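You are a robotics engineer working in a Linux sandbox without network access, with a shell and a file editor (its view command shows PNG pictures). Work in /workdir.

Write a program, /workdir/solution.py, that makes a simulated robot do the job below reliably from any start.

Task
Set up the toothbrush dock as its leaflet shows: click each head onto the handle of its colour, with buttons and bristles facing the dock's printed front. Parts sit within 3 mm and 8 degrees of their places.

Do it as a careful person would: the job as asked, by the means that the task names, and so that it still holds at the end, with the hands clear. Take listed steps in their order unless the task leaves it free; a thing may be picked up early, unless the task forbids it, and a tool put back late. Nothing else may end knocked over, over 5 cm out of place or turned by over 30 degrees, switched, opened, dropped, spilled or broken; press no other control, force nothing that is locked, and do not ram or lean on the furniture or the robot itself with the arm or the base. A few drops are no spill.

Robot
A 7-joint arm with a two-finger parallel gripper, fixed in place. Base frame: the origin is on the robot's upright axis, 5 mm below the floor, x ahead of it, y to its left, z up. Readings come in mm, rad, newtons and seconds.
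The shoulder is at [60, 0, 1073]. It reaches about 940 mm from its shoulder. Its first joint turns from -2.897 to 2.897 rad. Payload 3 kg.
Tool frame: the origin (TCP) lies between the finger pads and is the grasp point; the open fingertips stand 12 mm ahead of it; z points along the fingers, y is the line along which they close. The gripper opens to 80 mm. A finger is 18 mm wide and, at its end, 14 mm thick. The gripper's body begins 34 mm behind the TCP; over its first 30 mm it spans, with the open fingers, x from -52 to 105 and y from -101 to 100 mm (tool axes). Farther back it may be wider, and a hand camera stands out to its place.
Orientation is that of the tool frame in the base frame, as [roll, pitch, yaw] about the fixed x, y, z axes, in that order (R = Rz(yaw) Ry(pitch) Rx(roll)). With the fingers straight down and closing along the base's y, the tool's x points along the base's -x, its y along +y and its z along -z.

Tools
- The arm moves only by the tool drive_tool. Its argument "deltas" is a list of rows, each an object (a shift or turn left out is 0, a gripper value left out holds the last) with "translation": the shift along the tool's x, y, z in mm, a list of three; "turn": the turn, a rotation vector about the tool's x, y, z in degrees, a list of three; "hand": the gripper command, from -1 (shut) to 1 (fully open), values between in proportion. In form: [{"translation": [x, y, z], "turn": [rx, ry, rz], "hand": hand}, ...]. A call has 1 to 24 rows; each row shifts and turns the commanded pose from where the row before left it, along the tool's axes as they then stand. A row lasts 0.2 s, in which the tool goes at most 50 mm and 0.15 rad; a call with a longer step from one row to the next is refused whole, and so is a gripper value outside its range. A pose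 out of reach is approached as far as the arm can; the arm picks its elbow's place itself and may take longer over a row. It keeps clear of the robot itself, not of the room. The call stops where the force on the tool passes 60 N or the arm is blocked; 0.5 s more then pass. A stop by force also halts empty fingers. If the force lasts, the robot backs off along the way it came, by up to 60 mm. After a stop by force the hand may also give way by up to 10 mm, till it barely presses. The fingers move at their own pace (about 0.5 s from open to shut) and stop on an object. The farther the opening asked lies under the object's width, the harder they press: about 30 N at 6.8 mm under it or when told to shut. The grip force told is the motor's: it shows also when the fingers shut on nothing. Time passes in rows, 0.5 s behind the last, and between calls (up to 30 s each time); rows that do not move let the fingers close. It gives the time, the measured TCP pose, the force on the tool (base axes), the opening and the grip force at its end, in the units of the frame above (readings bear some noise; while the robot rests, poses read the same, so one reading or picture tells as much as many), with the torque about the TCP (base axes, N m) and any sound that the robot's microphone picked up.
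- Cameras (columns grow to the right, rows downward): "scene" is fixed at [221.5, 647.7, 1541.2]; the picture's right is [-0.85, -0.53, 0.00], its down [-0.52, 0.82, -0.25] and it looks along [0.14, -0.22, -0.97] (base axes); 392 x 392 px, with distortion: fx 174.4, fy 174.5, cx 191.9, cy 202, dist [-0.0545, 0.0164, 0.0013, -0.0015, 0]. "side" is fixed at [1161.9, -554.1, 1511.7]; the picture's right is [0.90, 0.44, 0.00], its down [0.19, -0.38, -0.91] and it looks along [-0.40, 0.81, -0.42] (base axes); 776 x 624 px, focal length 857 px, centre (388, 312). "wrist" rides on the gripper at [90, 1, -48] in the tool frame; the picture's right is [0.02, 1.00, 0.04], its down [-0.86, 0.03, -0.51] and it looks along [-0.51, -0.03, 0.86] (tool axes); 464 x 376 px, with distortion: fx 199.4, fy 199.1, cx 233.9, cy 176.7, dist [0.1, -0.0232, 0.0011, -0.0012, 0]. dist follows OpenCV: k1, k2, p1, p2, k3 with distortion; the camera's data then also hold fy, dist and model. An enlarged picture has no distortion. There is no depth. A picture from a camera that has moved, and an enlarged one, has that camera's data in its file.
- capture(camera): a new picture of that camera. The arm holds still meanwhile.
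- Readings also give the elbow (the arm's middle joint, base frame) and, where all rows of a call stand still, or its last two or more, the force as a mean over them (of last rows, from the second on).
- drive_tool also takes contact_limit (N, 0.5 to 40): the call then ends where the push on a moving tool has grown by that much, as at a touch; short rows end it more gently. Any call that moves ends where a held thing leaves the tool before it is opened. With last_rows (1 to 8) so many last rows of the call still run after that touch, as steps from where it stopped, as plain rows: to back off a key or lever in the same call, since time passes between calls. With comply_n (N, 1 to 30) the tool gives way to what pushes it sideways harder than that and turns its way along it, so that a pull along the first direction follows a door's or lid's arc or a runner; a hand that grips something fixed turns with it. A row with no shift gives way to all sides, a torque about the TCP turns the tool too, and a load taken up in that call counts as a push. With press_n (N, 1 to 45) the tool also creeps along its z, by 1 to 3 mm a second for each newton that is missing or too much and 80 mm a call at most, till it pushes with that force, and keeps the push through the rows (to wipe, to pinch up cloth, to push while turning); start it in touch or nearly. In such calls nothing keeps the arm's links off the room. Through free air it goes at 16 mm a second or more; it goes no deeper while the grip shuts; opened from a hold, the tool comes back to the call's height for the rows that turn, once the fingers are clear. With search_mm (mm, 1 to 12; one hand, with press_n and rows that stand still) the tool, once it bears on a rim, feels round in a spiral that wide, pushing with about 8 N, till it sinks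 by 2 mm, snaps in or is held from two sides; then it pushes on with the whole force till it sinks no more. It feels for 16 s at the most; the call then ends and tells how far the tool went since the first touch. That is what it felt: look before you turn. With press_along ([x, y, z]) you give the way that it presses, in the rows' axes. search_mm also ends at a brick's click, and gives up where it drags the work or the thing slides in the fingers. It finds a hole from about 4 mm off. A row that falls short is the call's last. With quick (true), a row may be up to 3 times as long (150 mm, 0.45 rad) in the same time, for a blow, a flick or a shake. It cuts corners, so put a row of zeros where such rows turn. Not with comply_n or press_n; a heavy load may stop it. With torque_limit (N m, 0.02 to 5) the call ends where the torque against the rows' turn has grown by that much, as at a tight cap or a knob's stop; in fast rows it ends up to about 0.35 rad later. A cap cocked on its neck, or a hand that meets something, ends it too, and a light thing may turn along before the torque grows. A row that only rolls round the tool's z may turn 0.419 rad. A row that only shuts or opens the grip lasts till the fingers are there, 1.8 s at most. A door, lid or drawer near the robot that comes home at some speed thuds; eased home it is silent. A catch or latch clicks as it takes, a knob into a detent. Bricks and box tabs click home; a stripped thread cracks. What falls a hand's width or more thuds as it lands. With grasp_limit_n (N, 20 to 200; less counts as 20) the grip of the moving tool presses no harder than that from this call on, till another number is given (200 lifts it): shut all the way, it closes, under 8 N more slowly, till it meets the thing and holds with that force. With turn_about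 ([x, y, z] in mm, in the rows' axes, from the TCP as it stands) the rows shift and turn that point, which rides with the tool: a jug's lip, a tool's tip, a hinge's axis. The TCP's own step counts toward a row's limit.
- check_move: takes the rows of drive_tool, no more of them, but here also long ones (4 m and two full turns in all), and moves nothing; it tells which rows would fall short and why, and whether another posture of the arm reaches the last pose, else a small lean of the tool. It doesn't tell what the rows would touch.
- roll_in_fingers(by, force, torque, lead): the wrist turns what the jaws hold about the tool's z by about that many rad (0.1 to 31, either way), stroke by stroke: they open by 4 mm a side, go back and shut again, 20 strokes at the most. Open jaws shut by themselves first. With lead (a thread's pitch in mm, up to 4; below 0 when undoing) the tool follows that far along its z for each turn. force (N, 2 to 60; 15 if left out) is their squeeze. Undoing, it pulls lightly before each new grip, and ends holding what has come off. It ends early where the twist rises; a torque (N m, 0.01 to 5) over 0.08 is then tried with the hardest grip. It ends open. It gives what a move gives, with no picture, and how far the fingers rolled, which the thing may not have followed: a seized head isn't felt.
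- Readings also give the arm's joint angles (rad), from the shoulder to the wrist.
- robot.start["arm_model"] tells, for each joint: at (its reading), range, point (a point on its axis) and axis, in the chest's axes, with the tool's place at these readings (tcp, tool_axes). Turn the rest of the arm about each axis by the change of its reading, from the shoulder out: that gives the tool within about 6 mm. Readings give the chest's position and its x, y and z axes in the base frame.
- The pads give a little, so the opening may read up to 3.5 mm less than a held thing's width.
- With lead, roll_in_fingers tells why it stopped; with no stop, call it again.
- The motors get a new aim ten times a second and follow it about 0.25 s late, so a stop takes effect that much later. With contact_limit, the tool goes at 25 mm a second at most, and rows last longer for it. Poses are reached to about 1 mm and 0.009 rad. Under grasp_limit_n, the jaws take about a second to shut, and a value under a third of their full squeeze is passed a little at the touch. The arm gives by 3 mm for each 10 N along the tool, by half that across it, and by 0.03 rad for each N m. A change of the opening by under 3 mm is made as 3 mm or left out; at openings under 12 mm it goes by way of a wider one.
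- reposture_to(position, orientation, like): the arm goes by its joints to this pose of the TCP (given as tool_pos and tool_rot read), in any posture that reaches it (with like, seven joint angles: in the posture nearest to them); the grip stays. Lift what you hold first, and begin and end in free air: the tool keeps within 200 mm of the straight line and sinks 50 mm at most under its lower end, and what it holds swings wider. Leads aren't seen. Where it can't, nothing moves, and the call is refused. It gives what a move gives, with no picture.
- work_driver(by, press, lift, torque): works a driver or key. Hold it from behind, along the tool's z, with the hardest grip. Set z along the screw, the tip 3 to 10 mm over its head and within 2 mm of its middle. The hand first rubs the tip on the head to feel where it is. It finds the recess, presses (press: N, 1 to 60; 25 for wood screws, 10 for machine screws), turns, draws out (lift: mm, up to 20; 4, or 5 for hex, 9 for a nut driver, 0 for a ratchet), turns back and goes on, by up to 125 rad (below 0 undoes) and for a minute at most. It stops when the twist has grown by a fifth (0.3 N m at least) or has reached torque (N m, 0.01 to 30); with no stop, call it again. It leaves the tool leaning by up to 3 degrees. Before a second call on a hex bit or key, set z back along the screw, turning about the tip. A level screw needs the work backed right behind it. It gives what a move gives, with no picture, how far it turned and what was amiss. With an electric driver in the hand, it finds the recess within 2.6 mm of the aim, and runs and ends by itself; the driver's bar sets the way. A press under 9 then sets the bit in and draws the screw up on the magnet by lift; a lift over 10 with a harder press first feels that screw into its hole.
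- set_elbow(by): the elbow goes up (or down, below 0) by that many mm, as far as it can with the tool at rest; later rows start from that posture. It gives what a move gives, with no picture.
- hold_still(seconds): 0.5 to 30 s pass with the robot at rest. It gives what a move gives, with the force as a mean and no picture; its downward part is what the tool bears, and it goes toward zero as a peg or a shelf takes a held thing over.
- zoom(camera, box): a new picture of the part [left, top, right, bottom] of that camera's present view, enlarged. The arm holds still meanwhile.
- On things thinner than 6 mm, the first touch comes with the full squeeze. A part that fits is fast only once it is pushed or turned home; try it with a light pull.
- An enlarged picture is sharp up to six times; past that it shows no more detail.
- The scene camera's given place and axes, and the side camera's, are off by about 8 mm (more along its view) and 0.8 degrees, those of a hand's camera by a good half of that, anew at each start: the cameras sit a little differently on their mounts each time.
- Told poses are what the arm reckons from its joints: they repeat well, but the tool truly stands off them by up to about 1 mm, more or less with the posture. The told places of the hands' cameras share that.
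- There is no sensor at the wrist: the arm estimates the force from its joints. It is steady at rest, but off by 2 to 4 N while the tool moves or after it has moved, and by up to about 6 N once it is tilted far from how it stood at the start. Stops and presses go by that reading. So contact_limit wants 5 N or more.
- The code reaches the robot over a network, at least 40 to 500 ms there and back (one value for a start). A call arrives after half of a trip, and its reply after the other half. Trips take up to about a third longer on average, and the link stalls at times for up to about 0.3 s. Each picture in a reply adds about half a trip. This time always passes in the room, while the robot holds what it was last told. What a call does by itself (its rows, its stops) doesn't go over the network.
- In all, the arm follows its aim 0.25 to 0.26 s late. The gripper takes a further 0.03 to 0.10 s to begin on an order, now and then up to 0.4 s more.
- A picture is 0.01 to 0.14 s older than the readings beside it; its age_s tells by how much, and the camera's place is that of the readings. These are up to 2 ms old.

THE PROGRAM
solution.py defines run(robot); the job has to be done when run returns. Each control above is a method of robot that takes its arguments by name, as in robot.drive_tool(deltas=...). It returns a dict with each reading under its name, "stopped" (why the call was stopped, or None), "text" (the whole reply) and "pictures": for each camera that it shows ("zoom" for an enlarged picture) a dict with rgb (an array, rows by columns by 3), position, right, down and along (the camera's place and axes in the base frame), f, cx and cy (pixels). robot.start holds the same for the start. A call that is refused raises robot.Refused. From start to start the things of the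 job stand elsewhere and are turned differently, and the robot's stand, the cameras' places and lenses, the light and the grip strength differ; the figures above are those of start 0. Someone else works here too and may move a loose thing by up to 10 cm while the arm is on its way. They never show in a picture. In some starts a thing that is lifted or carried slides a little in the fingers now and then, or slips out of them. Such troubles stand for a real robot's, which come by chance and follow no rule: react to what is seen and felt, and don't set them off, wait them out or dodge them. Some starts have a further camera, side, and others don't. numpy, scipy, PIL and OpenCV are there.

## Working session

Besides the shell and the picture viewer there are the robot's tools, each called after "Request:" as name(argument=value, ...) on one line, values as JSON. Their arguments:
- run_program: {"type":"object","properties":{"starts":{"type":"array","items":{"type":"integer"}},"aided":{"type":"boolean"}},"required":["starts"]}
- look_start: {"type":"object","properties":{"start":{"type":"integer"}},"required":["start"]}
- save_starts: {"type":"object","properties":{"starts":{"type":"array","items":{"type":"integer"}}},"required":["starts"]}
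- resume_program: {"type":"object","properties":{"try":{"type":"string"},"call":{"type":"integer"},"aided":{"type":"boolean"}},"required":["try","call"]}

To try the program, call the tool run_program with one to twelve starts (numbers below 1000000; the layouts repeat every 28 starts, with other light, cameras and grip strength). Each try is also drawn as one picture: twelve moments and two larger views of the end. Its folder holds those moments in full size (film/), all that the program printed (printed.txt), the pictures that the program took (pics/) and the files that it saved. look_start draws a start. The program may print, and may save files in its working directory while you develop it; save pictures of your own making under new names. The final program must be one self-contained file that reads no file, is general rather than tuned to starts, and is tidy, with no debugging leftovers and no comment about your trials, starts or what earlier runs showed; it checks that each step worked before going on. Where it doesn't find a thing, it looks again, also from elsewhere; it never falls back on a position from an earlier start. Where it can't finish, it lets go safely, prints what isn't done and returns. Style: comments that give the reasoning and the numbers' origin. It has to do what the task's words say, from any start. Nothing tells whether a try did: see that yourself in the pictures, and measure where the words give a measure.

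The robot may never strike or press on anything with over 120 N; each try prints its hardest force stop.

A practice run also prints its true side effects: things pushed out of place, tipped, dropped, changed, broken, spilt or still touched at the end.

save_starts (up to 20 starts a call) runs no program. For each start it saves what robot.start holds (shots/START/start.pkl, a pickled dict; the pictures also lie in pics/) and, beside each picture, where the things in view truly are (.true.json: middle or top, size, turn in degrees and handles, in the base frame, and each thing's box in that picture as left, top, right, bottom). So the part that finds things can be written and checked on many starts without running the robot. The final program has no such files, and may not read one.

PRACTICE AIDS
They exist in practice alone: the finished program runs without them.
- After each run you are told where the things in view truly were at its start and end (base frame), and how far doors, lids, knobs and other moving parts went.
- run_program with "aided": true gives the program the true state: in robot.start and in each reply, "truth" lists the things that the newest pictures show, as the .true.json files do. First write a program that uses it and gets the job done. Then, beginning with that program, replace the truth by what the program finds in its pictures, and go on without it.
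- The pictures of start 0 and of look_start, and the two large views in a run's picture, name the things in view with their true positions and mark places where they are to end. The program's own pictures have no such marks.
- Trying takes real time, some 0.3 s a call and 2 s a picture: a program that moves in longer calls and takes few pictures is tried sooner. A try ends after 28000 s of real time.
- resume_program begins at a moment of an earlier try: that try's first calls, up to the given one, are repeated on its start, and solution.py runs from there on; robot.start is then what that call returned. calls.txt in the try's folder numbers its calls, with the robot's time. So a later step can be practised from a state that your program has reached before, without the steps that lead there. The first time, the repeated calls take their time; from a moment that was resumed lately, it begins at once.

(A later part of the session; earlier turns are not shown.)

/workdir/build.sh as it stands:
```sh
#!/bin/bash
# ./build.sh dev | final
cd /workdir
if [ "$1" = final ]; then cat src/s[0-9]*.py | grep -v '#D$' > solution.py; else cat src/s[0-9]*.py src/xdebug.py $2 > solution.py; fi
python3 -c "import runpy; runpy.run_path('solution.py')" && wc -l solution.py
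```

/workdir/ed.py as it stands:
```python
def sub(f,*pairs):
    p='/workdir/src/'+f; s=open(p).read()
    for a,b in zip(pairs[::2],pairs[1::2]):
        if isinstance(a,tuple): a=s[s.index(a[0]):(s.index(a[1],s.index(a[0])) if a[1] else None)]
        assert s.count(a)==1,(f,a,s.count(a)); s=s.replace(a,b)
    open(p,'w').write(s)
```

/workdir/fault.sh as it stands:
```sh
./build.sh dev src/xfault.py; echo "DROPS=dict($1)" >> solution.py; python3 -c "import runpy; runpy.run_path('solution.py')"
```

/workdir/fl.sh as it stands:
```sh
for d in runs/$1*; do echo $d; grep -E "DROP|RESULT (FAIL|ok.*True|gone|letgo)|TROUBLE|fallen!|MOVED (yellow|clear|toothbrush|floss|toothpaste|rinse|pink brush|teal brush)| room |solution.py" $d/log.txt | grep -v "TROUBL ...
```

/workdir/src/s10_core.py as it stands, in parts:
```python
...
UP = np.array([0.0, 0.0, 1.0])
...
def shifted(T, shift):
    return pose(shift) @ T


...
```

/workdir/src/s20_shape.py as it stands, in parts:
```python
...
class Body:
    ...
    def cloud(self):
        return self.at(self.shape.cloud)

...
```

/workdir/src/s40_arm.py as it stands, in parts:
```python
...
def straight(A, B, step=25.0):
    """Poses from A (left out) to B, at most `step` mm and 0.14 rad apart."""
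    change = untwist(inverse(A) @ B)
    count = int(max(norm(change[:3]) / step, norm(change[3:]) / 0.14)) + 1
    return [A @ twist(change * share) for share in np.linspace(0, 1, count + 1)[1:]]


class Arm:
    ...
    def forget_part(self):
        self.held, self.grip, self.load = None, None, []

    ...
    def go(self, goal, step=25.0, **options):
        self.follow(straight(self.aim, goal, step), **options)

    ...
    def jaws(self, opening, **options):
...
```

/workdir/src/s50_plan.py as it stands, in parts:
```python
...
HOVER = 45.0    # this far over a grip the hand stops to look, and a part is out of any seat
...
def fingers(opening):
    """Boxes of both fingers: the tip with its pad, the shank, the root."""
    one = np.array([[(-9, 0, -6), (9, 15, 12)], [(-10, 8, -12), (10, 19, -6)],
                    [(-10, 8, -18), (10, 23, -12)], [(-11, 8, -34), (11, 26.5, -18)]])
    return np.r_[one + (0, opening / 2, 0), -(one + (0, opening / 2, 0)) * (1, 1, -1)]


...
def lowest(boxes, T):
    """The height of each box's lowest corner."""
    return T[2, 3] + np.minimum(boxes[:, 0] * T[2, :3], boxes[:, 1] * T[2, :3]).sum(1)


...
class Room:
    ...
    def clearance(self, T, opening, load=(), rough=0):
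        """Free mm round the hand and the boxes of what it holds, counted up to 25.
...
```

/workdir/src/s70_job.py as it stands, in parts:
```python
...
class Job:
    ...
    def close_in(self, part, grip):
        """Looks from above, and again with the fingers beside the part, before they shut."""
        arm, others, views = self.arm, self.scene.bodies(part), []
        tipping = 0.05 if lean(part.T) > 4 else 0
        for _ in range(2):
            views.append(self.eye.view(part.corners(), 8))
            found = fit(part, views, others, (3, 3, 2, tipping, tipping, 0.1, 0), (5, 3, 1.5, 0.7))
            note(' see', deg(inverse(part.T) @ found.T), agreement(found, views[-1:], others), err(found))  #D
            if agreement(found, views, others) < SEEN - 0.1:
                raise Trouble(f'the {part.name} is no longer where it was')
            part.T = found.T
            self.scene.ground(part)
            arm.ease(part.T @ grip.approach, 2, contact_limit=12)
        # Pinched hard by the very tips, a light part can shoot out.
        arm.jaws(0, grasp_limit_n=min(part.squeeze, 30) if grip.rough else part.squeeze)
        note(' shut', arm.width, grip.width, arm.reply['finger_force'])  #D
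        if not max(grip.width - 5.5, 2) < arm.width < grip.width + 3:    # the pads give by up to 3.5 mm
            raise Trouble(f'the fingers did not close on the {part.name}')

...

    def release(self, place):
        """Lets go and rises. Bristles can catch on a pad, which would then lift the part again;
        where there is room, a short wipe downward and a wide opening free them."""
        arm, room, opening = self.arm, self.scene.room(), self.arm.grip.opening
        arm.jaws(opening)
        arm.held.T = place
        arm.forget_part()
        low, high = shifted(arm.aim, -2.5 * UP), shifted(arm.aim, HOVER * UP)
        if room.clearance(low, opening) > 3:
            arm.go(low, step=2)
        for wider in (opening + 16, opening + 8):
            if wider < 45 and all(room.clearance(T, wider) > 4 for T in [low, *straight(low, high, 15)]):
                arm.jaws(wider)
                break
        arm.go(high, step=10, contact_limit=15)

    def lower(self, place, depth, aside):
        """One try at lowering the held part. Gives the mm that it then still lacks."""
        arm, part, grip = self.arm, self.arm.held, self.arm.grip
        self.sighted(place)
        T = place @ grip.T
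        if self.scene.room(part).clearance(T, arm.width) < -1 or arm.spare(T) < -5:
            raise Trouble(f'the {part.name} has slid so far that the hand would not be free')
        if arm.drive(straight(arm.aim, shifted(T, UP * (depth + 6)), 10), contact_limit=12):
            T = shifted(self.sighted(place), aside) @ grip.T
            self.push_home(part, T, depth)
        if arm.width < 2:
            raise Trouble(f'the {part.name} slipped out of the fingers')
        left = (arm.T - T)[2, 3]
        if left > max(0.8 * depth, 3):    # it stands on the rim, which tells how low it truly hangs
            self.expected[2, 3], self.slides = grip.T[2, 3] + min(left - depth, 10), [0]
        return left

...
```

View /workdir/v/a.png

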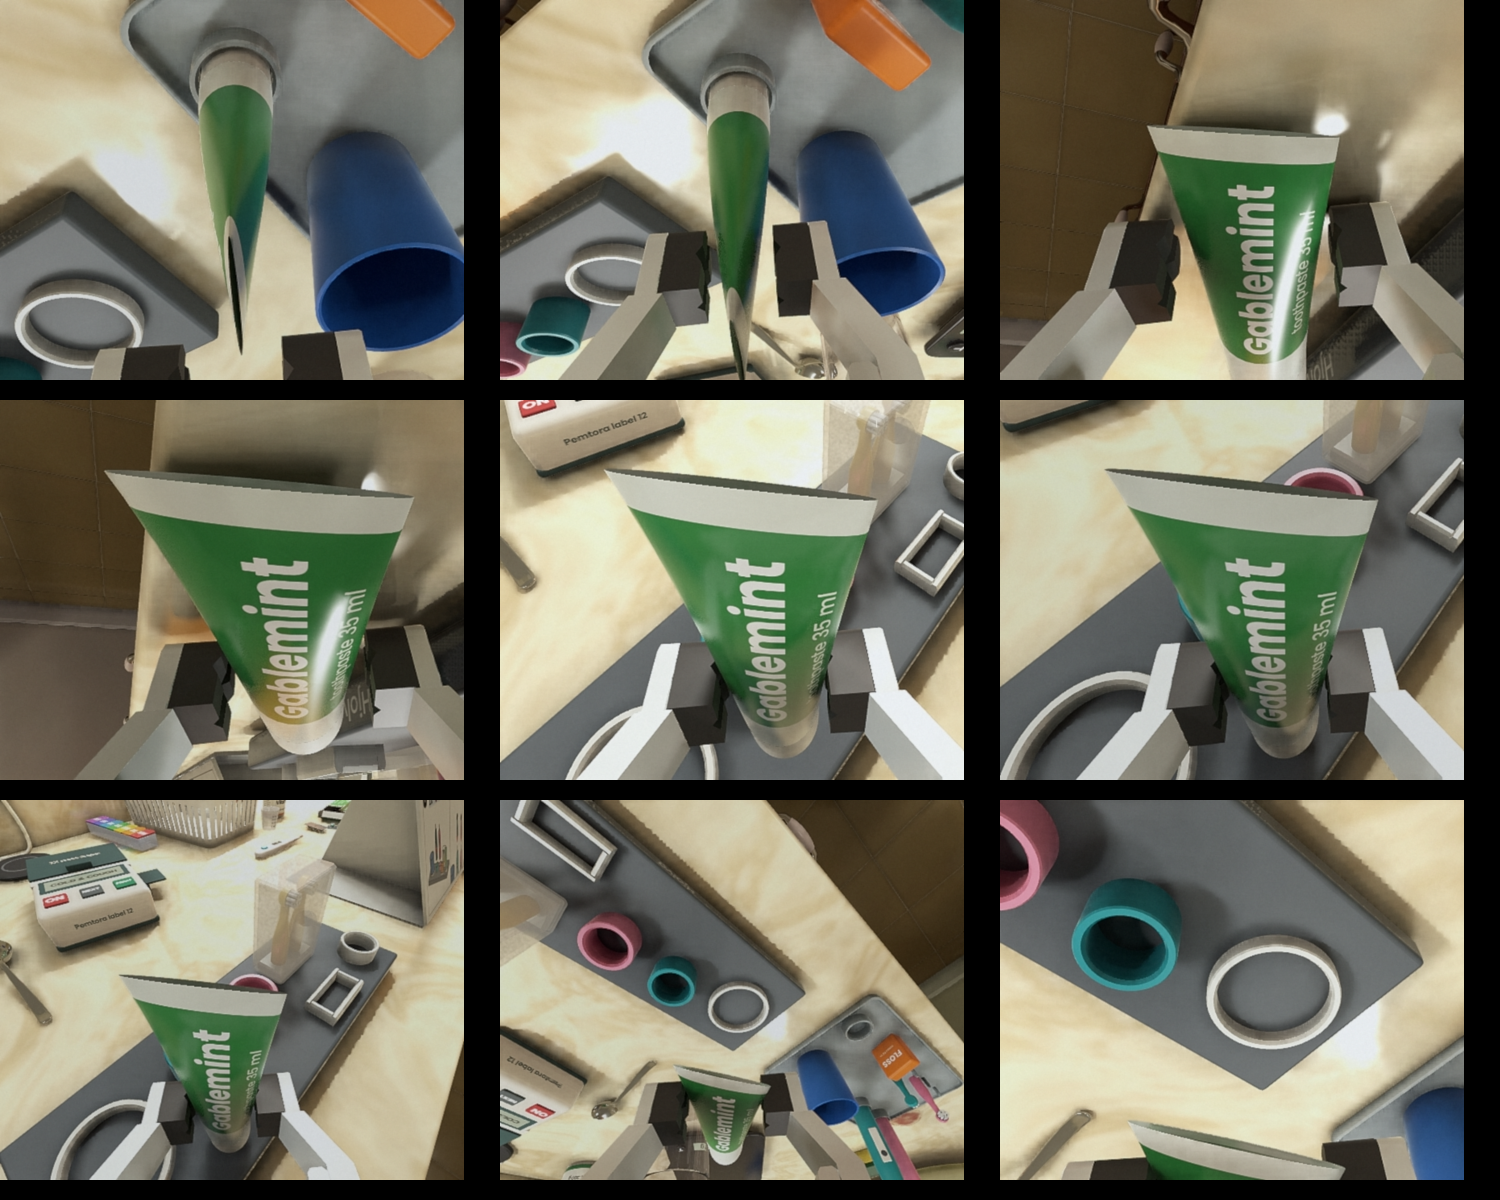

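```bash
cd /workdir; cat src/s50_plan.py; cat ed.py
```

```text
# ----------------------------------------------------------------------------
# Planning: how to hold a part, and which way to take it
# ----------------------------------------------------------------------------

# The hand as boxes (low and high corner) in the tool's axes: the underside, the body, the
# box at its back, the camera with its bracket, the flange. From the told spans and pictures.
HAND = np.array([[(-21, -101, -44), (21, 101, -34)], [(-32, -101, -150), (32, 101, -44)],
                 [(-52, -17, -85), (-30, 17, -39)], [(30, -18, -85), (112, 18, -39)],
                 [(-46, -46, -215), (46, 46, -100)]])
PADS = np.array([0.0, 0.0, 3.0])    # the pads' middle, from the TCP
TOUCH = 14.0    # N: well over the force reading's error, and harmless to any part
HOVER = 45.0    # this far over a grip the hand stops to look, and a part is out of any seat
NO_MOVE = (np.inf, None, None)    # a move is (cost, grip, place)
REGRIP = 2.0    # the cost of a second grip; passing something at 10 mm costs as much


def fingers(opening):
    """Boxes of both fingers: the tip with its pad, the shank, the root."""
    one = np.array([[(-9, 0, -6), (9, 15, 12)], [(-10, 8, -12), (10, 19, -6)],
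                    [(-10, 8, -18), (10, 23, -12)], [(-11, 8, -34), (11, 26.5, -18)]])
    return np.r_[one + (0, opening / 2, 0), -(one + (0, opening / 2, 0)) * (1, 1, -1)]


def gap(boxes, points, most=25):
    """The least distance from points to boxes, counted up to `most`; under 0 for a point inside."""
    points = points[np.all((points > boxes.min((0, 1)) - most) & (points < boxes.max((0, 1)) + most), 1)]
    for a, b in boxes:
        over = abs(points - (a + b) / 2) - abs(b - a) / 2
        over = over[over.max(1) < most]
        most = np.min(norm(np.maximum(over, 0)) + np.minimum(over.max(1), 0), initial=most)
    return most


def lowest(boxes, T):
    """The height of each box's lowest corner."""
    return T[2, 3] + np.minimum(boxes[:, 0] * T[2, :3], boxes[:, 1] * T[2, :3]).sum(1)


@dataclasses.dataclass(eq=False)
class Grip:
    approach: np.ndarray  # the hand's pose in the part's frame as the fingers close
    T: np.ndarray         # the same, once the pads have turned the part square
    width: float          # of the part, between the pads
    opening: float        # to come in with
    cost: float
    rough: bool = False   # good enough to set the part down on the flat, but not to seat it

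    @property
    def rights(self):
        """Whether the part can be stood up with it; the hand may hang a little over the dock's edge."""
        return lowest(HAND, self.T).min() > -5 and lowest(fingers(self.opening), self.T).min() > 2


class Room:
    """What the hand has to keep clear of: the counter, known bodies and the clutter's points."""

    def __init__(self, arm, counter, bodies, clutter):
        self.arm, self.counter, self.clutter = arm, counter, clutter
        self.cloud = np.concatenate([body.cloud() for body in bodies])

    def plan_view(self, level):
        """A search tree of all that is known to stand higher than this level, seen from above."""
        return cKDTree(self.cloud[self.cloud[:, 2] > level + 2, :2])

    def clearance(self, T, opening, load=(), rough=0):
        """Free mm round the hand and the boxes of what it holds, counted up to 25.

        rough: the height allowed for flat things on the counter, which are not mapped."""
        boxes = np.array([*HAND, *fingers(opening), *load])
        lows = lowest(boxes, T)
        known, clutter = (points[(points[:, 2] > lows.min() - 25) & (abs(points[:, 0] - T[0, 3]) < 250)
                                 & (abs(points[:, 1] - T[1, 3]) < 250)] for points in (self.cloud, self.clutter))
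        # The wrist's two joints make a lump of about 80 mm round their centre.
        unsure = min(gap(boxes, carry(inverse(T), clutter), 50),
                     np.min(norm(clutter - self.arm.wrist(T)[0]), initial=np.inf) - 80)
        return min(gap(boxes, carry(inverse(T), known)), unsure / 2,    # clutter is known less well
                   (lows.min() - self.counter - rough) * 2, (lows[:len(HAND)].min() - self.counter - 8) / 2)

    def risk(self, T, opening, rise=HOVER):
        """The cost of bringing the hand straight down to T; infinite if it cannot be done."""
        spare = min(self.arm.spare(T), self.arm.spare(shifted(T, rise * UP)))
        clear = 25
        for height in (0, 20, 45, 80):
            if spare < 2 or clear < 2:
                return np.inf
            clear = min(clear, self.clearance(shifted(T, height * UP), opening))
        return 20 / clear + 10 / spare if clear >= 2 else np.inf

    def drawn_in(self, T, least=0):
        """T moved toward the robot by at least so many mm, and until it is within reach."""
        inward = unit((self.arm.shoulder - T[:3, 3]) * [1, 1, 0])
        pulls = (pull for pull in range(least, 300, 5) if self.arm.slack(shifted(T, inward * pull)) >= 0)
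        return shifted(T, inward * next(pulls, least))

    def route(self, goal):
        """Poses that take the hand up, across and down to the goal, as low as is safe."""
        start, opening, load = self.arm.aim, self.arm.width, self.arm.load
        best = (np.inf, None)
        # Bowing toward the robot may take a part out over the floor, so that is the dearer way.
        for cost, rise, bow in sorted((rise + bow * (2 if load else 1), rise, bow)
                                      for rise in range(0, 250, 20) for bow in (0, 50, 100)):
            if cost >= best[0]:
                break
            level = max(start[2, 3], goal[2, 3]) + rise
            one, other = (shifted(T, (level - T[2, 3]) * UP) for T in (start, goal))
            across = self.arm.between(one, other)
            poses = []
            for leg in (straight(start, one, 20), across, straight(other, goal, 20)):
                for k, T in enumerate(leg):
                    poses.append(self.drawn_in(T, min(bow, 20 * (k + 1), 20 * (len(leg) - 1 - k)) * (leg is across)))
                    # Straight up and down was checked when the grip was chosen.
                    if cost < best[0] and (leg is across or np.any(poses[-1] != T)):
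                        cost += max(20 - self.clearance(poses[-1], opening, load, 25), 0) ** 3 / 10
                        cost += max(-self.arm.spare(poses[-1]), 0)
                poses.append(poses[-1])    # a pause, or the lagging arm would cut the corner
            best = min(best, (cost, poses), key=lambda way: way[0])
        return best[1]

    def options(self, grips, places, rise=HOVER):
        """(cost, grip) of the grips that are free with the part at one of these places, best first."""
        costs = ((grip.cost + self.risk(T @ grip.approach, grip.opening, rise), grip) for T in places for grip in grips)
        return sorted((option for option in costs if option[0] < np.inf), key=lambda option: option[0])

    def best_move(self, options, places, rise=HOVER):
        best = NO_MOVE
        for (cost, grip), T in itertools.product(options, places):
            if cost + 1 < best[0]:    # no risk is much under 1
                move = (cost + self.risk(T @ grip.T, grip.opening, rise), grip, T)
                best = min(best, move, key=lambda move: move[0])
        return best

    def regrip(self, taking, giving, rests, best=NO_MOVE):
        """(cost, grip, rest) of a move to one of the rests from which one of the `giving` grips
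        can take the part on, if that beats the best move so far."""
        for rest in rests if taking and giving else ():
            if best[0] < taking[0][0] + giving[0][0] + REGRIP + 2.5:
                break
            cost, grip, _ = self.best_move(taking[:12], [rest])
            if cost + giving[0][0] + REGRIP < best[0]:
                cost += REGRIP + self.best_move(giving[:8], [rest])[0]
                best = min(best, (cost, grip, rest), key=lambda move: move[0])
        return best


def sub(f,*pairs):
    p='/workdir/src/'+f; s=open(p).read()
    for a,b in zip(pairs[::2],pairs[1::2]):
        if isinstance(a,tuple): a=s[s.index(a[0]):(s.index(a[1],s.index(a[0])) if a[1] else None)]
        assert s.count(a)==1,(f,a,s.count(a)); s=s.replace(a,b)
    open(p,'w').write(s)
```

```bash
cd /workdir; python3 - <<'E'
exec(open('ed.py').read())
sub('s70_job.py',
('''    def release(self, place):''','''    def lower(self'''),
'''    def release(self, place):
        """Lets go and rises past the part's top. Bristles can catch on a pad, which would then lift the
        part again; where there is room, a short wipe downward and a wide opening free them."""
        arm, room, part, opening = self.arm, self.scene.room(), self.arm.held, self.arm.grip.opening
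        arm.jaws(opening)
        part.T = place
        arm.forget_part()
        rise = max(part.cloud()[:, 2].max() + 5 - lowest(fingers(opening), arm.aim).min(), HOVER)
        low, high = shifted(arm.aim, -2.5 * UP), shifted(arm.aim, rise * UP)
        if room.clearance(low, opening) > 3:
            arm.go(low, step=2)
        for wider in (opening + 16, opening + 8):
            if wider < 52 and all(room.clearance(T, wider) > 4 for T in [low, *straight(low, high, 15)]):
                arm.jaws(wider)
                break
        arm.go(high, step=10, contact_limit=15)

''',
'''        if not max(grip.width - 5.5, 2) < arm.width < grip.width + 3:    # the pads give by up to 3.5 mm
''',
'''        # The pads give by up to 3.5 mm, and the tube gives as much again.
        if not max(grip.width - (8 if grip.rough else 5.5), 2) < arm.width < grip.width + 3:
''')
E
cat src/xresume.py; cat src/xfault.py; ./build.sh dev
```

```text
# ---- resume harness: RESUME=(run, call of a picture whose part poses are right, lost part or None)
_init=Job.__init__
def init(self,robot):
    name,n,lost=RESUME; D=pickle.load(open(f'/workdir/runs/{name}/data.pkl','rb')); now=robot.start; robot.start=D['start']
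    _init(self,robot); a,s=self.arm,self.scene; a.reply=robot.r.hold_still(seconds=0.5); a.aim=a.T
    s.dock=Body(DOCK,*D['dock']); s.measured=True; self.eye.mount=D['mount']; s.clutter=D['clutter']
    homes=[]; tr=[t for q in D['pics'] if q[0]<=n for t in q[4] if t['name']=='toothbrush tray'][-1]; s.tray=Body(TRAY,standing([*tr['centre'][:2],s.dock.T[2,3]],tr['yaw']),s.dock.scale)
    n0=[int(l.split()[0]) for l in open(f'/workdir/runs/{name}/log.txt') if ' plan ' in l][0]
    for p,T0,T in zip(self.parts,[q for q in D['pics'] if q[0]>n0][0][3],[q for q in D['pics'] if q[0]<=n][-1][3]):
        p.T,p.scale=T,s.dock.scale; homes.append(T0[:3,3]); p.checked=s.sits(p)
        if p.name==lost: s.lose(p); p.last=a.T[:3,3]
    c=D['clutter']; c=c[cKDTree(np.array(homes)[:,:2]).query(c[:,:2])[0]>70]; s.clouds=[c]
Job.__init__=init


# ---- fault injection: every part in DROPS is dropped so many times somewhere between its home and its seat
import random
_travel=Scene.travel
FAULT={'armed':None,'rng':None}
def travel(self,T):
    arm=self.arm
    if arm.held and FAULT['armed'] is arm.held:
        FAULT['armed']=None
        way=self.room().route(T); k=FAULT['rng'].randrange(len(way)+1)
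        arm.drive(way[:k]); note('DROP',arm.held.name,k,len(way),self.dock.own(arm.held.T[:3,3]))
        arm.jaws(arm.width+12); arm.jaws(0); arm.robot.hold_still(seconds=2)
        raise Trouble('the held thing left the tool')
    return _travel(self,T)
Scene.travel=travel
def seek(self):
    places=[part.last for part in self.missing() if part.last is not None]
    if not places: return _seek(self)
    places+=list(self.dock.at([(-390,30,0),(-150,30,0)]))
    while places and self.missing(): self.look_round(np.r_[places.pop(0)[:2],self.dock.T[2,3]+70])
    for p in self.missing(): note('RESULT gone',p.name); self.parts.remove(p)
_seek=Scene.seek; Scene.seek=seek
_do=Job.do
def do(self):
    s=self.scene; rng=FAULT['rng']=random.Random(int(self.arm.robot.start['pictures']['wrist']['rgb'].sum()))
    self.take_stock(); order=list(self.parts); s.parts=list(order); home={p:p.T for p in order}
    for part in order:
        k=DROPS.get(part.name.split()[-1],0)
        for i in range(max(k,1)):
            if k<0 or part not in s.parts or part.clicked or part.base and not s.sits(part.base): break
            self.steps=[[part]]; FAULT['armed']=part if k else None; n=DEBUG['n']
            try:
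                if i:
                    c,g,T=s.room(part).best_move(self.takes(part),[standing(home[part][:3,3],y) for y in range(0,360,30)])
                    try: self.take(part,g); self.put(T)
                    except Trouble: self.back_off()
                else: stock=self.take_stock; self.take_stock=lambda: setattr(self,'take_stock',stock)
                _do(self); note('RESULT ok',part.name,bool(k),DEBUG['n']-n)
            except Trouble as e:
                note('RESULT FAIL',part.name,bool(k),e)
                try: self.let_go()
                except Trouble as e: note('RESULT letgo',e)
                if self.arm.held: return
                for p in list(s.parts):
                    if p.T is not None and (p is part or lean(p.T)>25): s.clouds.append(p.cloud()); s.parts.remove(p); s.add_clutter()
Job.do=do
2047 solution.py
```

```bash
cd /workdir; python3 - <<'E'
exec(open('ed.py').read())
sub('s70_job.py',
'''        # The pads give by up to 3.5 mm, and the tube gives as much again.
        if not max(grip.width - (8 if grip.rough else 5.5), 2) < arm.width < grip.width + 3:
''',
'''        give = max(5.5, grip.width / 4)    # the pads give by up to 3.5 mm, and the tube's edges give too
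        if not max(grip.width - give, 2) < arm.width < grip.width + 3:
''')
E
./build.sh dev
```

```text
2047 solution.py
```

Request:
run_program(starts=[34], aided=true)

```text
start 34: the program ran to its end; ended at 1043 s after 528 calls; force stops 0; side effects: none; picture: runs/029_start34/film.png
truly, at the start (base frame, mm): toothbrush dock middle [500.0, 417.0, 847.0], turned -38.0 degrees; teal toothbrush handle middle [215.0, 687.0, 898.0], turned 15.0 degrees; pink toothbrush handle middle [167.0, 723.0, 898.0], turned -104.0 degrees; yellow brush head middle [123.0, 649.0, 861.0], turned 152.0 degrees; yellow brush head middle [144.0, 595.0, 861.0], turned -94.0 degrees; clear brush cover middle [263.0, 650.0, 868.0], turned 140.0 degrees; floss box middle [228.0, 552.0, 850.0], turned -111.0 degrees; toothpaste tube middle [278.0, 520.0, 882.0], turned 19.0 degrees; rinse cup middle [311.0, 585.0, 863.0], turned 171.0 degrees; teal brush head middle [213.0, 585.0, 861.0], turned -134.0 degrees; pink brush head middle [151.0, 624.0, 861.0], turned 16.0 degrees
truly, at the end (base frame, mm): toothbrush dock middle [500.0, 416.0, 847.0], turned -39.0 degrees; teal toothbrush handle middle [472.0, 450.0, 913.0], turned -41.0 degrees; pink toothbrush handle middle [513.0, 417.0, 913.0], turned -39.0 degrees; yellow brush head middle [579.0, 380.0, 884.0], turned -39.0 degrees; yellow brush head middle [561.0, 395.0, 884.0], turned -38.0 degrees; clear brush cover middle [571.0, 389.0, 883.0], turned 141.0 degrees; floss box middle [527.0, 355.0, 865.0], turned 141.0 degrees; toothpaste tube middle [582.0, 322.0, 898.0], turned 141.0 degrees; rinse cup middle [416.0, 484.0, 879.0], turned -167.0 degrees; teal brush head middle [471.0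, 449.0, 993.0], turned -37.0 degrees; pink brush head middle [513.0, 417.0, 993.0], turned -37.0 degrees; print key middle [665.0, 559.0, 869.0], slid to -0.0 (shut 0.0, open 2.0); next name key middle [645.0, 587.0, 869.0], slid to -0.0 (shut 0.0, open 2.0); printer power key middle [626.0, 615.0, 869.0], slid to -0.0 (shut 0.0, open 2.0); tumbler middle [480.0, 679.0, 874.0], turned -61.0 degrees; teaspoon middle [557.0, 642.0, 832.0], turned 50.0 degrees
truly, parts that move: print key slides from 0 (shut) to 2 (open) mm: -0 at the start, -0 to -0 on the way, -0 at the end; next name key slides from 0 (shut) to 2 (open) mm: -0 at the start, -0 to -0 on the way, -0 at the end; printer power key slides from 0 (shut) to 2 (open) mm: -0 at the start, -0 to -0 on the way, -0 at the end; left drawer slides from 0 (shut) to 340 (open) mm: 0 at the start, 0 to 0 on the way, 0 at the end; scale tare button slides from 0 (shut) to 2 (open) mm: -0 at the start, -0 to -0 on the way, -0 at the end
```

```bash
cd /workdir; ls runs | tail -3; python3 jd.py 029; bash fl.sh 029 110; grep -n "give = " src/s70_job.py; cat jd.py
```

```text
028_start94
028_start97
029_start34
029_start34 worst 1.2 2 [] snaps 2 528 
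runs/029_start34
216:        give = max(5.5, grip.width / 4)    # the pads give by up to 3.5 mm, and the tube's edges give too
# jd.py RUNGLOB : judge aided runs from the last truth of each thing, and list events
import sys,glob,pickle,re,numpy as np
S={'teal toothbrush handle':(-45,10,92,360),'pink toothbrush handle':(10,10,92,360),'clear brush cover':(76,24,61,180),'floss box':(62,-33,42,180),'toothpaste tube':(128,-22,76,180),'rinse cup':(-112,0,56,1),'teal brush head':(-45,8.8,175.3,360),'pink brush head':(10,8.8,175.3,360)}
for d in sorted(glob.glob(f'/workdir/runs/{sys.argv[1]}*'),key=lambda d:(d[:18],int(d.split('start')[1]))):
    try: D=pickle.load(open(d+'/data.pkl','rb'))
    except Exception as e: print(d,e); continue
    L={}
    for p in D['pics']:
        for t in p[4] or []:
            if 'centre' in t: L[t['name']]=t
    out=[]; w=[0,0]
    if 'toothbrush dock' in L:
      k=L['toothbrush dock']; s=k['size'][0]/310; a=np.radians(k['yaw']); R=np.array([[np.cos(a),-np.sin(a),0],[np.sin(a),np.cos(a),0],[0,0,1]])
      for n,(x,y,z,per) in S.items():
        t=L[n]; e=np.linalg.norm(t['centre']-(R@np.array([x,y,z])*s+[*k['centre'][:2],k['foot_top_z'][0]])); y=max(abs((t['yaw']-k['yaw']+per/2)%per-per/2),t['tilt'])
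        w=np.maximum(w,[e,y])
        if e>2.5 or y>5: out.append(f'{n} {e:.1f} {y:.0f}')
    log=open(d+'/log.txt').read().split('\n')
    print(d.split('/')[-1],'worst %.1f %.0f'%tuple(w),out[:3],'snaps',sum('snap' in l for l in log),log[-2].split()[0],open(d+'/printed.txt').read()[:70].replace('\n','|'))
    ev=[l for l in log if re.search('TROUBLE|MOVED|fallen!|!!|Error',l) and 'snap' not in l and 'so far' not in l[:28] and 'left the tool' not in l[:70]*('!!' in l)]
    for l in ev[:9]: print('    ',l[:int(sys.argv[2]) if len(sys.argv)>2 else 130])
```

```bash
cd /workdir; bash fault.sh "head=0,cover=0,tube=2,box=1,cup=1,handle=1"
```

```text
2094 solution.py
```

Request:
run_program(starts=[34,57,60,65], aided=true)

```text
start 34: the program ran to its end; ended at 2024 s after 939 calls; force stops 1, the hardest at 60 N; side effects: none; picture: runs/030_start34/film.png
truly, at the start (base frame, mm): toothbrush dock middle [500.0, 417.0, 847.0], turned -38.0 degrees; teal toothbrush handle middle [215.0, 687.0, 898.0], turned 15.0 degrees; pink toothbrush handle middle [167.0, 723.0, 898.0], turned -104.0 degrees; yellow brush head middle [123.0, 649.0, 861.0], turned 152.0 degrees; yellow brush head middle [144.0, 595.0, 861.0], turned -94.0 degrees; clear brush cover middle [263.0, 650.0, 868.0], turned 140.0 degrees; floss box middle [228.0, 552.0, 850.0], turned -111.0 degrees; toothpaste tube middle [278.0, 520.0, 882.0], turned 19.0 degrees; rinse cup middle [311.0, 585.0, 863.0], turned 171.0 degrees; teal brush head middle [213.0, 585.0, 861.0], turned -134.0 degrees; pink brush head middle [151.0, 624.0, 861.0], turned 16.0 degrees
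truly, at the end (base frame, mm): toothbrush dock middle [500.0, 417.0, 847.0], turned -38.0 degrees; teal toothbrush handle middle [472.0, 451.0, 913.0], turned -40.0 degrees; pink toothbrush handle middle [514.0, 418.0, 913.0], turned -38.0 degrees; yellow brush head middle [562.0, 396.0, 884.0], turned -39.0 degrees; yellow brush head middle [580.0, 382.0, 884.0], turned -37.0 degrees; clear brush cover middle [571.0, 390.0, 883.0], turned 142.0 degrees; floss box middle [527.0, 355.0, 865.0], turned -39.0 degrees; toothpaste tube middle [583.0, 325.0, 898.0], turned 146.0 degrees; rinse cup middle [416.0, 484.0, 879.0], turned 95.0 degrees; teal brush head middle [471.0, 450.0, 993.0], turned -36.0 degrees; pink brush head middle [513.0, 417.0, 993.0], turned -36.0 degrees; print key middle [665.0, 559.0, 869.0], slid to -0.0 (shut 0.0, open 2.0); next name key middle [645.0, 587.0, 869.0], slid to -0.0 (shut 0.0, open 2.0); printer power key middle [626.0, 615.0, 869.0], slid to -0.0 (shut 0.0, open 2.0); tumbler middle [480.0, 679.0, 874.0], turned -61.0 degrees; label printer middle [702.0, 604.0, 847.0], turned -56.0 degrees
truly, parts that move: print key slides from 0 (shut) to 2 (open) mm: -0 at the start, -0 to -0 on the way, -0 at the end; next name key slides from 0 (shut) to 2 (open) mm: -0 at the start, -0 to -0 on the way, -0 at the end; printer power key slides from 0 (shut) to 2 (open) mm: -0 at the start, -0 to -0 on the way, -0 at the end; left drawer slides from 0 (shut) to 340 (open) mm: 0 at the start, 0 to 0 on the way, 0 at the end; scale tare button slides from 0 (shut) to 2 (open) mm: -0 at the start, -0 to -0 on the way, -0 at the end; tape cover turns from 0 (shut) to 115 (open) degrees: -0 at the start, -0 to -0 on the way, -0 at the end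; thermometer key slides from 0 (shut) to 2 (open) mm: -0 at the start, -0 to -0 on the way, -0 at the end; soap dispenser pump slides from 0 (shut) to 13 (open) mm: -0 at the start, -0 to -0 on the way, -0 at the end

start 57: the program ran to its end; ended at 1655 s after 794 calls; force stops 0; side effects: none; picture: runs/030_start57/film.png
truly, at the start (base frame, mm): toothbrush dock middle [475.0, 424.0, 837.0], turned -13.0 degrees; teal toothbrush handle middle [198.0, 689.0, 889.0], turned 141.0 degrees; pink toothbrush handle middle [142.0, 716.0, 889.0], turned -113.0 degrees; yellow brush head middle [79.0, 610.0, 851.0], turned -169.0 degrees; yellow brush head middle [208.0, 545.0, 851.0], turned -100.0 degrees; clear brush cover middle [250.0, 640.0, 859.0], turned -163.0 degrees; floss box middle [250.0, 535.0, 840.0], turned -69.0 degrees; toothpaste tube middle [297.0, 532.0, 873.0], turned -161.0 degrees; rinse cup middle [322.0, 607.0, 854.0], turned 73.0 degrees; teal brush head middle [157.0, 564.0, 851.0], turned -74.0 degrees; pink brush head middle [150.0, 614.0, 851.0], turned 33.0 degrees; toothbrush tray middle [215.0, 625.0, 824.0], turned -26.0 degrees
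truly, at the end (base frame, mm): toothbrush dock middle [474.0, 423.0, 837.0], turned -13.0 degrees; teal toothbrush handle middle [433.0, 443.0, 905.0], turned -13.0 degrees; pink toothbrush handle middle [51.0, 173.0, 58.0], turned 50.0 degrees; yellow brush head middle [542.0, 430.0, 875.0], turned -13.0 degrees; yellow brush head middle [565.0, 425.0, 875.0], turned -13.0 degrees; clear brush cover middle [554.0, 429.0, 874.0], turned 167.0 degrees; floss box middle [527.0, 377.0, 856.0], turned 167.0 degrees; toothpaste tube middle [593.0, 372.0, 889.0], turned 167.0 degrees; rinse cup middle [355.0, 351.0, 20.0], turned -25.0 degrees; teal brush head middle [433.0, 442.0, 989.0], turned -13.0 degrees; pink brush head middle [150.0, 614.0, 851.0], turned 33.0 degrees; print key middle [634.0, 586.0, 858.0], slid to -0.0 (shut 0.0, open 2.0); next name key middle [607.0, 606.0, 858.0], slid to -0.0 (shut 0.0, open 2.0); printer power key middle [579.0, 626.0, 858.0], slid to -0.0 (shut 0.0, open 2.0); toothbrush dock leaflet middle [842.0, 213.0, 946.0], turned -34.0 degrees; label printer middle [654.0, 641.0, 836.0], turned -36.0 degrees
truly, parts that move: print key slides from 0 (shut) to 2 (open) mm: -0 at the start, -0 to -0 on the way, -0 at the end; next name key slides from 0 (shut) to 2 (open) mm: -0 at the start, -0 to -0 on the way, -0 at the end; printer power key slides from 0 (shut) to 2 (open) mm: -0 at the start, -0 to -0 on the way, -0 at the end; left drawer slides from 0 (shut) to 340 (open) mm: 50.5 at the start, 50.4 to 50.5 on the way, 50.4 at the end; scale tare button slides from 0 (shut) to 2 (open) mm: -0 at the start, -0 to -0 on the way, -0 at the end; tape cover turns from 0 (shut) to 115 (open) degrees: -0 at the start, -0 to -0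 on the way, -0 at the end; thermometer key slides from 0 (shut) to 1 (open) mm: -0 at the start, -0 to -0 on the way, -0 at the end; soap dispenser pump slides from 0 (shut) to 13 (open) mm: -0 at the start, -0 to -0 on the way, -0 at the end
Not done: the cup has not been seen in its place.
Not done: the pink handle has not been seen in its place.
Not done: the pink head has not been seen in its place.

start 60: the program ran to its end; ended at 2881 s after 1221 calls; force stops 0; side effects: dock handle pink was dropped, not set down; picture: runs/030_start60/film.png
truly, at the start (base frame, mm): toothbrush dock middle [682.0, 355.0, 851.0], turned -48.0 degrees; teal toothbrush handle middle [391.0, 669.0, 906.0], turned -55.0 degrees; pink toothbrush handle middle [343.0, 715.0, 906.0], turned -109.0 degrees; yellow brush head middle [344.0, 545.0, 866.0], turned -107.0 degrees; yellow brush head middle [303.0, 593.0, 866.0], turned 8.0 degrees; clear brush cover middle [428.0, 604.0, 874.0], turned 5.0 degrees; floss box middle [392.0, 500.0, 854.0], turned -113.0 degrees; toothpaste tube middle [438.0, 481.0, 889.0], turned -2.0 degrees; rinse cup middle [493.0, 544.0, 869.0], turned 47.0 degrees; teal brush head middle [270.0, 635.0, 866.0], turned 153.0 degrees; pink brush head middle [319.0, 567.0, 866.0], turned -80.0 degrees; toothbrush tray middle [387.0, 600.0, 837.0], turned -44.0 degrees
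truly, at the end (base frame, mm): toothbrush dock middle [703.0, 353.0, 851.0], turned -48.0 degrees; teal toothbrush handle middle [477.0, 559.0, 906.0], turned 54.0 degrees; pink toothbrush handle middle [574.0, 478.0, 902.0], turned -70.0 degrees; yellow brush head middle [782.0, 300.0, 891.0], turned -50.0 degrees; yellow brush head middle [766.0, 319.0, 891.0], turned -50.0 degrees; clear brush cover middle [775.0, 310.0, 891.0], turned 132.0 degrees; floss box middle [721.0, 281.0, 871.0], turned -48.0 degrees; toothpaste tube middle [776.0, 238.0, 906.0], turned 133.0 degrees; rinse cup middle [661.0, 332.0, 875.0], turned -119.0 degrees; teal brush head middle [270.0, 635.0, 866.0], turned 153.0 degrees; pink brush head middle [319.0, 567.0, 866.0], turned -80.0 degrees
truly, parts that move: print key slides from 0 (shut) to 2 (open) mm: -0 at the start, -0 to -0 on the way, -0 at the end; next name key slides from 0 (shut) to 2 (open) mm: -0 at the start, -0 to -0 on the way, -0 at the end; printer power key slides from 0 (shut) to 2 (open) mm: -0 at the start, -0 to -0 on the way, -0 at the end; left drawer slides from 0 (shut) to 340 (open) mm: 0 at the start, 0 to 0 on the way, 0 at the end; tape cover turns from 0 (shut) to 115 (open) degrees: -0 at the start, -0 to -0 on the way, -0 at the end; scale tare button slides from 0 (shut) to 2 (open) mm: -0 at the start, -0 to -0 on the way, -0 at the end; thermometer key slides from 0 (shut) to 2 (open) mm: -0 at the start, -0 to -0 on the way, -0 at the end
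Not done: the cup has not been seen in its place.
Not done: the teal handle has not been seen in its place.
Not done: the pink handle has not been seen in its place.
Not done: the teal head has not been seen in its place.
Not done: the pink head has not been seen in its place.

start 65: the program ran to its end; ended at 1291 s after 655 calls; force stops 0; side effects: dock floss on the floor; dock paste is still touched; picture: runs/030_start65/film.png
truly, at the start (base frame, mm): toothbrush dock middle [537.0, 546.0, 849.0], turned -31.0 degrees; teal toothbrush handle middle [211.0, 743.0, 904.0], turned -62.0 degrees; pink toothbrush handle middle [156.0, 776.0, 904.0], turned -96.0 degrees; yellow brush head middle [184.0, 613.0, 864.0], turned -103.0 degrees; yellow brush head middle [158.0, 669.0, 864.0], turned 16.0 degrees; clear brush cover middle [267.0, 717.0, 872.0], turned 152.0 degrees; floss box middle [247.0, 581.0, 852.0], turned 94.0 degrees; toothpaste tube middle [300.0, 571.0, 887.0], turned -52.0 degrees; rinse cup middle [320.0, 639.0, 867.0], turned 130.0 degrees; teal brush head middle [121.0, 697.0, 864.0], turned 158.0 degrees; pink brush head middle [185.0, 645.0, 864.0], turned -65.0 degrees; toothbrush tray middle [224.0, 675.0, 835.0], turned -31.0 degrees
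truly, at the end (base frame, mm): toothbrush dock middle [537.0, 546.0, 849.0], turned -31.0 degrees; teal toothbrush handle middle [213.0, 731.0, 904.0], turned -61.0 degrees; pink toothbrush handle middle [160.0, 768.0, 904.0], turned -100.0 degrees; yellow brush head middle [606.0, 533.0, 889.0], turned -30.0 degrees; yellow brush head middle [627.0, 520.0, 889.0], turned -32.0 degrees; clear brush cover middle [618.0, 527.0, 888.0], turned -31.0 degrees; floss box middle [381.0, -190.0, 13.0], turned -93.0 degrees; toothpaste tube middle [437.0, 612.0, 1012.0], turned -109.0 degrees; rinse cup middle [502.0, 525.0, 883.0], turned 93.0 degrees; teal brush head middle [120.0, 692.0, 864.0], turned 154.0 degrees; pink brush head middle [181.0, 637.0, 864.0], turned -70.0 degrees; tumbler middle [472.0, 788.0, 870.0], turned -32.0 degrees; teaspoon middle [534.0, 737.0, 833.0], turned 63.0 degrees; print key middle [658.0, 686.0, 869.0], slid to -0.0 (shut 0.0, open 2.0); next name key middle [649.0, 719.0, 869.0], slid to -0.0 (shut 0.0, open 2.0); scale tare button middle [312.0, 811.0, 844.0], slid to -0.0 (shut 0.0, open 2.0)
truly, parts that move: print key slides from 0 (shut) to 2 (open) mm: -0 at the start, -0 to -0 on the way, -0 at the end; next name key slides from 0 (shut) to 2 (open) mm: -0 at the start, -0 to -0 on the way, -0 at the end; left drawer slides from 0 (shut) to 340 (open) mm: 0 at the start, 0 to 0 on the way, 0 at the end; printer power key slides from 0 (shut) to 2 (open) mm: -0 at the start, -0 to -0 on the way, -0 at the end; scale tare button slides from 0 (shut) to 2 (open) mm: -0 at the start, -0 to -0 on the way, -0 at the end; thermometer key slides from 0 (shut) to 1 (open) mm: -0 at the start, -0 to -0 on the way, -0 at the end; tape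 cover turns from 0 (shut) to 115 (open) degrees: -0 at the start, -0 to -0 on the way, -0 at the end; soap dispenser pump slides from 0 (shut) to 13 (open) mm: -0 at the start, -0 to -0 on the way, -0 at the end
Stopped: the toothpaste tube does not go into its place.
Not done: the toothpaste tube has not been seen in its place.
Not done: the floss box has not been seen in its place.
Not done: the cup has not been seen in its place.
Not done: the teal handle has not been seen in its place.
Not done: the pink handle has not been seen in its place.
Not done: the teal head has not been seen in its place.
Not done: the pink head has not been seen in its place.
```

```bash
cd /workdir; bash fl.sh 030 95 60
```

```text
runs/030_start34
224 DROP tube 21 24 [128.4 -22.5 67.5]
260 ok tube True 51
274 DROP tube 38 49 [-175.3 -58.8 88.9]
282 MOVED tube [328 403 835] -122 94
305 fallen! tube 5 0.94 err 0.7 0.1 -0 yaw 0 tilt 94/94
374 ok tube True 114
387 DROP floss box 21 31 [-162.1 -16.6 87.6]
395 MOVED floss box [373 565 837] 68 77
429 fallen! floss box 5 0.94 err -0.1 0.3 0.1 yaw -0 tilt 77/77
429 room cup 85 [0 -10 0 0 61.4] [-344.3 13.6 3.9]
466 TROUBLE the fingers did not close on the floss box
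503 fallen! floss box 5 0.96 err 0.1 0.6 0.2 yaw -1 tilt 80/80
570 ok floss box True 196
583 DROP cup 1 23 [-345.1 14.3 66.5]
619 TROUBLE the cup is no longer where it was
679 ok cup True 109
692 DROP teal handle 1 26 [-409.6 33 69.8]
763 ok teal handle True 84
776 DROP pink handle 1 37 [-470.8 33.7 71.1]
847 ok pink handle True 84
runs/030_start57
192 DROP tube 12 42 [-126.9 45.9 124.9]
261 ok tube True 82
275 DROP tube 33 39 [-198 65.1 125.1]
345 ok tube True 84
358 DROP floss box 3 39 [-244.6 57.2 84.7]
429 ok floss box True 84
442 DROP cup 9 16 [-141.7 52.4 64.8]
506 ok cup True 77
519 DROP teal handle 24 35 [-125.6 52.6 126.1]
550 fallen! teal handle 5 0.92 err -0.3 -0 -1.3 yaw 0 tilt 91/91
587 TROUBLE the teal handle is no longer where it was
656 ok teal handle True 150
669 DROP pink handle 24 42 [-169.6 92 184.1]
676 MOVED rinse cup [355 351 20] -25 86
698 fallen! pink handle 5 0.20 err 529.6 450 815.8 yaw -166 tilt 26/92
732 gone pink handle
732 gone cup
732 TROUBLE the pink handle was not found
748 FAIL pink handle True the pink handle was not found
runs/030_start60
249 DROP tube 2 55 [-246 -91.7 83.3]
319 ok tube True 83
332 DROP tube 2 51 [127.1 -22 82.8]
400 ok tube True 81
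413 DROP floss box 16 17 [-112.1 0.7 62.4]
480 ok floss box True 80
493 DROP cup 18 29 [-159.7 -3.6 63.5]
501 MOVED rinse cup [444 537 858] 23 86
524 fallen! cup 5 0.97 err 0.1 0.7 0 yaw -4 tilt 86/86
537 TROUBLE the fingers did not close on the cup
541 MOVED rinse cup [442 537 858] 28 86
565 fallen! cup 5 0.97 err -0.1 0 0.1 yaw 5 tilt 86/86
578 TROUBLE the fingers did not close on the cup
582 MOVED rinse cup [446 538 858] 31 86
606 fallen! cup 5 0.98 err -0.1 0.4 0.3 yaw -10 tilt 86/86
619 TROUBLE the fingers did not close on the cup
623 MOVED rinse cup [448 540 858] 33 87
647 fallen! cup 5 0.99 err 0.4 0.2 -0.4 yaw -9 tilt 87/87
660 TROUBLE the fingers did not close on the cup
661 FAIL cup True the fingers did not close on the cup
674 DROP teal handle 4 28 [-410.6 -2.2 120.7]
715 fallen! cup 5 0.98 err 0.7 0.5 0.3 yaw -3 tilt 86/86
728 TROUBLE the fingers did not close on the cup
732 MOVED rinse cup [476 547 858] 48 86
755 fallen! cup 5 0.97 err 0.5 0.2 0.1 yaw 5 tilt 86/86
791 MOVED dock [703 353 851] -48 0
791 MOVED head [782 300 891] -50 0
791 MOVED head [766 319 891] -50 0
791 MOVED clear cover [775 310 891] 132 0
791 MOVED rinse cup [661 332 875] -119 86
803 TROUBLE the place for the teal handle is not seen where it was
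852 TROUBLE the dock was not found
1005 FAIL teal handle True the dock was not found
1036 DROP pink handle 25 40 [-157.6 4.2 178.1]
1081 TROUBLE the dock was not found
1213 FAIL pink handle True the dock was not found
runs/030_start65
222 DROP tube 14 41 [-96.2 -92.3 65.8]
229 MOVED tube [398 481 836] -32 94
252 fallen! tube 5 0.94 err -0.8 0.8 -1.3 yaw 1 tilt 94/94
289 TROUBLE the tube is no longer where it was
355 ok tube True 145
369 DROP tube 42 52 [-137.7 -94.8 65.9]
377 MOVED tube [317 597 844] 52 97
400 fallen! tube 5 0.93 err -0.6 -0.1 -0.6 yaw 0 tilt 97/97
400 room cup 83 [150 0 0 0 66.4] [-17.5 -35 20]
413 MOVED tube [312 603 842] 55 101
432 TROUBLE the tube is no longer where it was
459 fallen! tube 5 0.90 err -0.2 0.1 -1.1 yaw -0 tilt 101/101
474 MOVED floss box [381 -190 13] -93 90
474 MOVED tray [221 661 835] -35 0
488 MOVED tube [292 660 840] -107 94
514 fallen! tube 5 0.89 err -0.6 0.1 -1.1 yaw -0 tilt 94/94
546 gone floss box
550 TROUBLE something near the tube has been moved
590 TROUBLE row 10: the arm was blocked (hand on something outside); the commanded pose is now 
599 TROUBLE row 4: the arm was blocked (hand on something outside); the commanded pose is now t
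608 TROUBLE row 3: the arm was blocked (hand on something outside); the commanded pose is now t
617 TROUBLE row 4: the arm was blocked (hand on something outside); the commanded pose is now t
637 FAIL tube True row 4: the arm was blocked (hand on something outside); the commanded pose i
638 letgo row 10: the arm was blocked (hand on something outside); the commanded pose is now th
```

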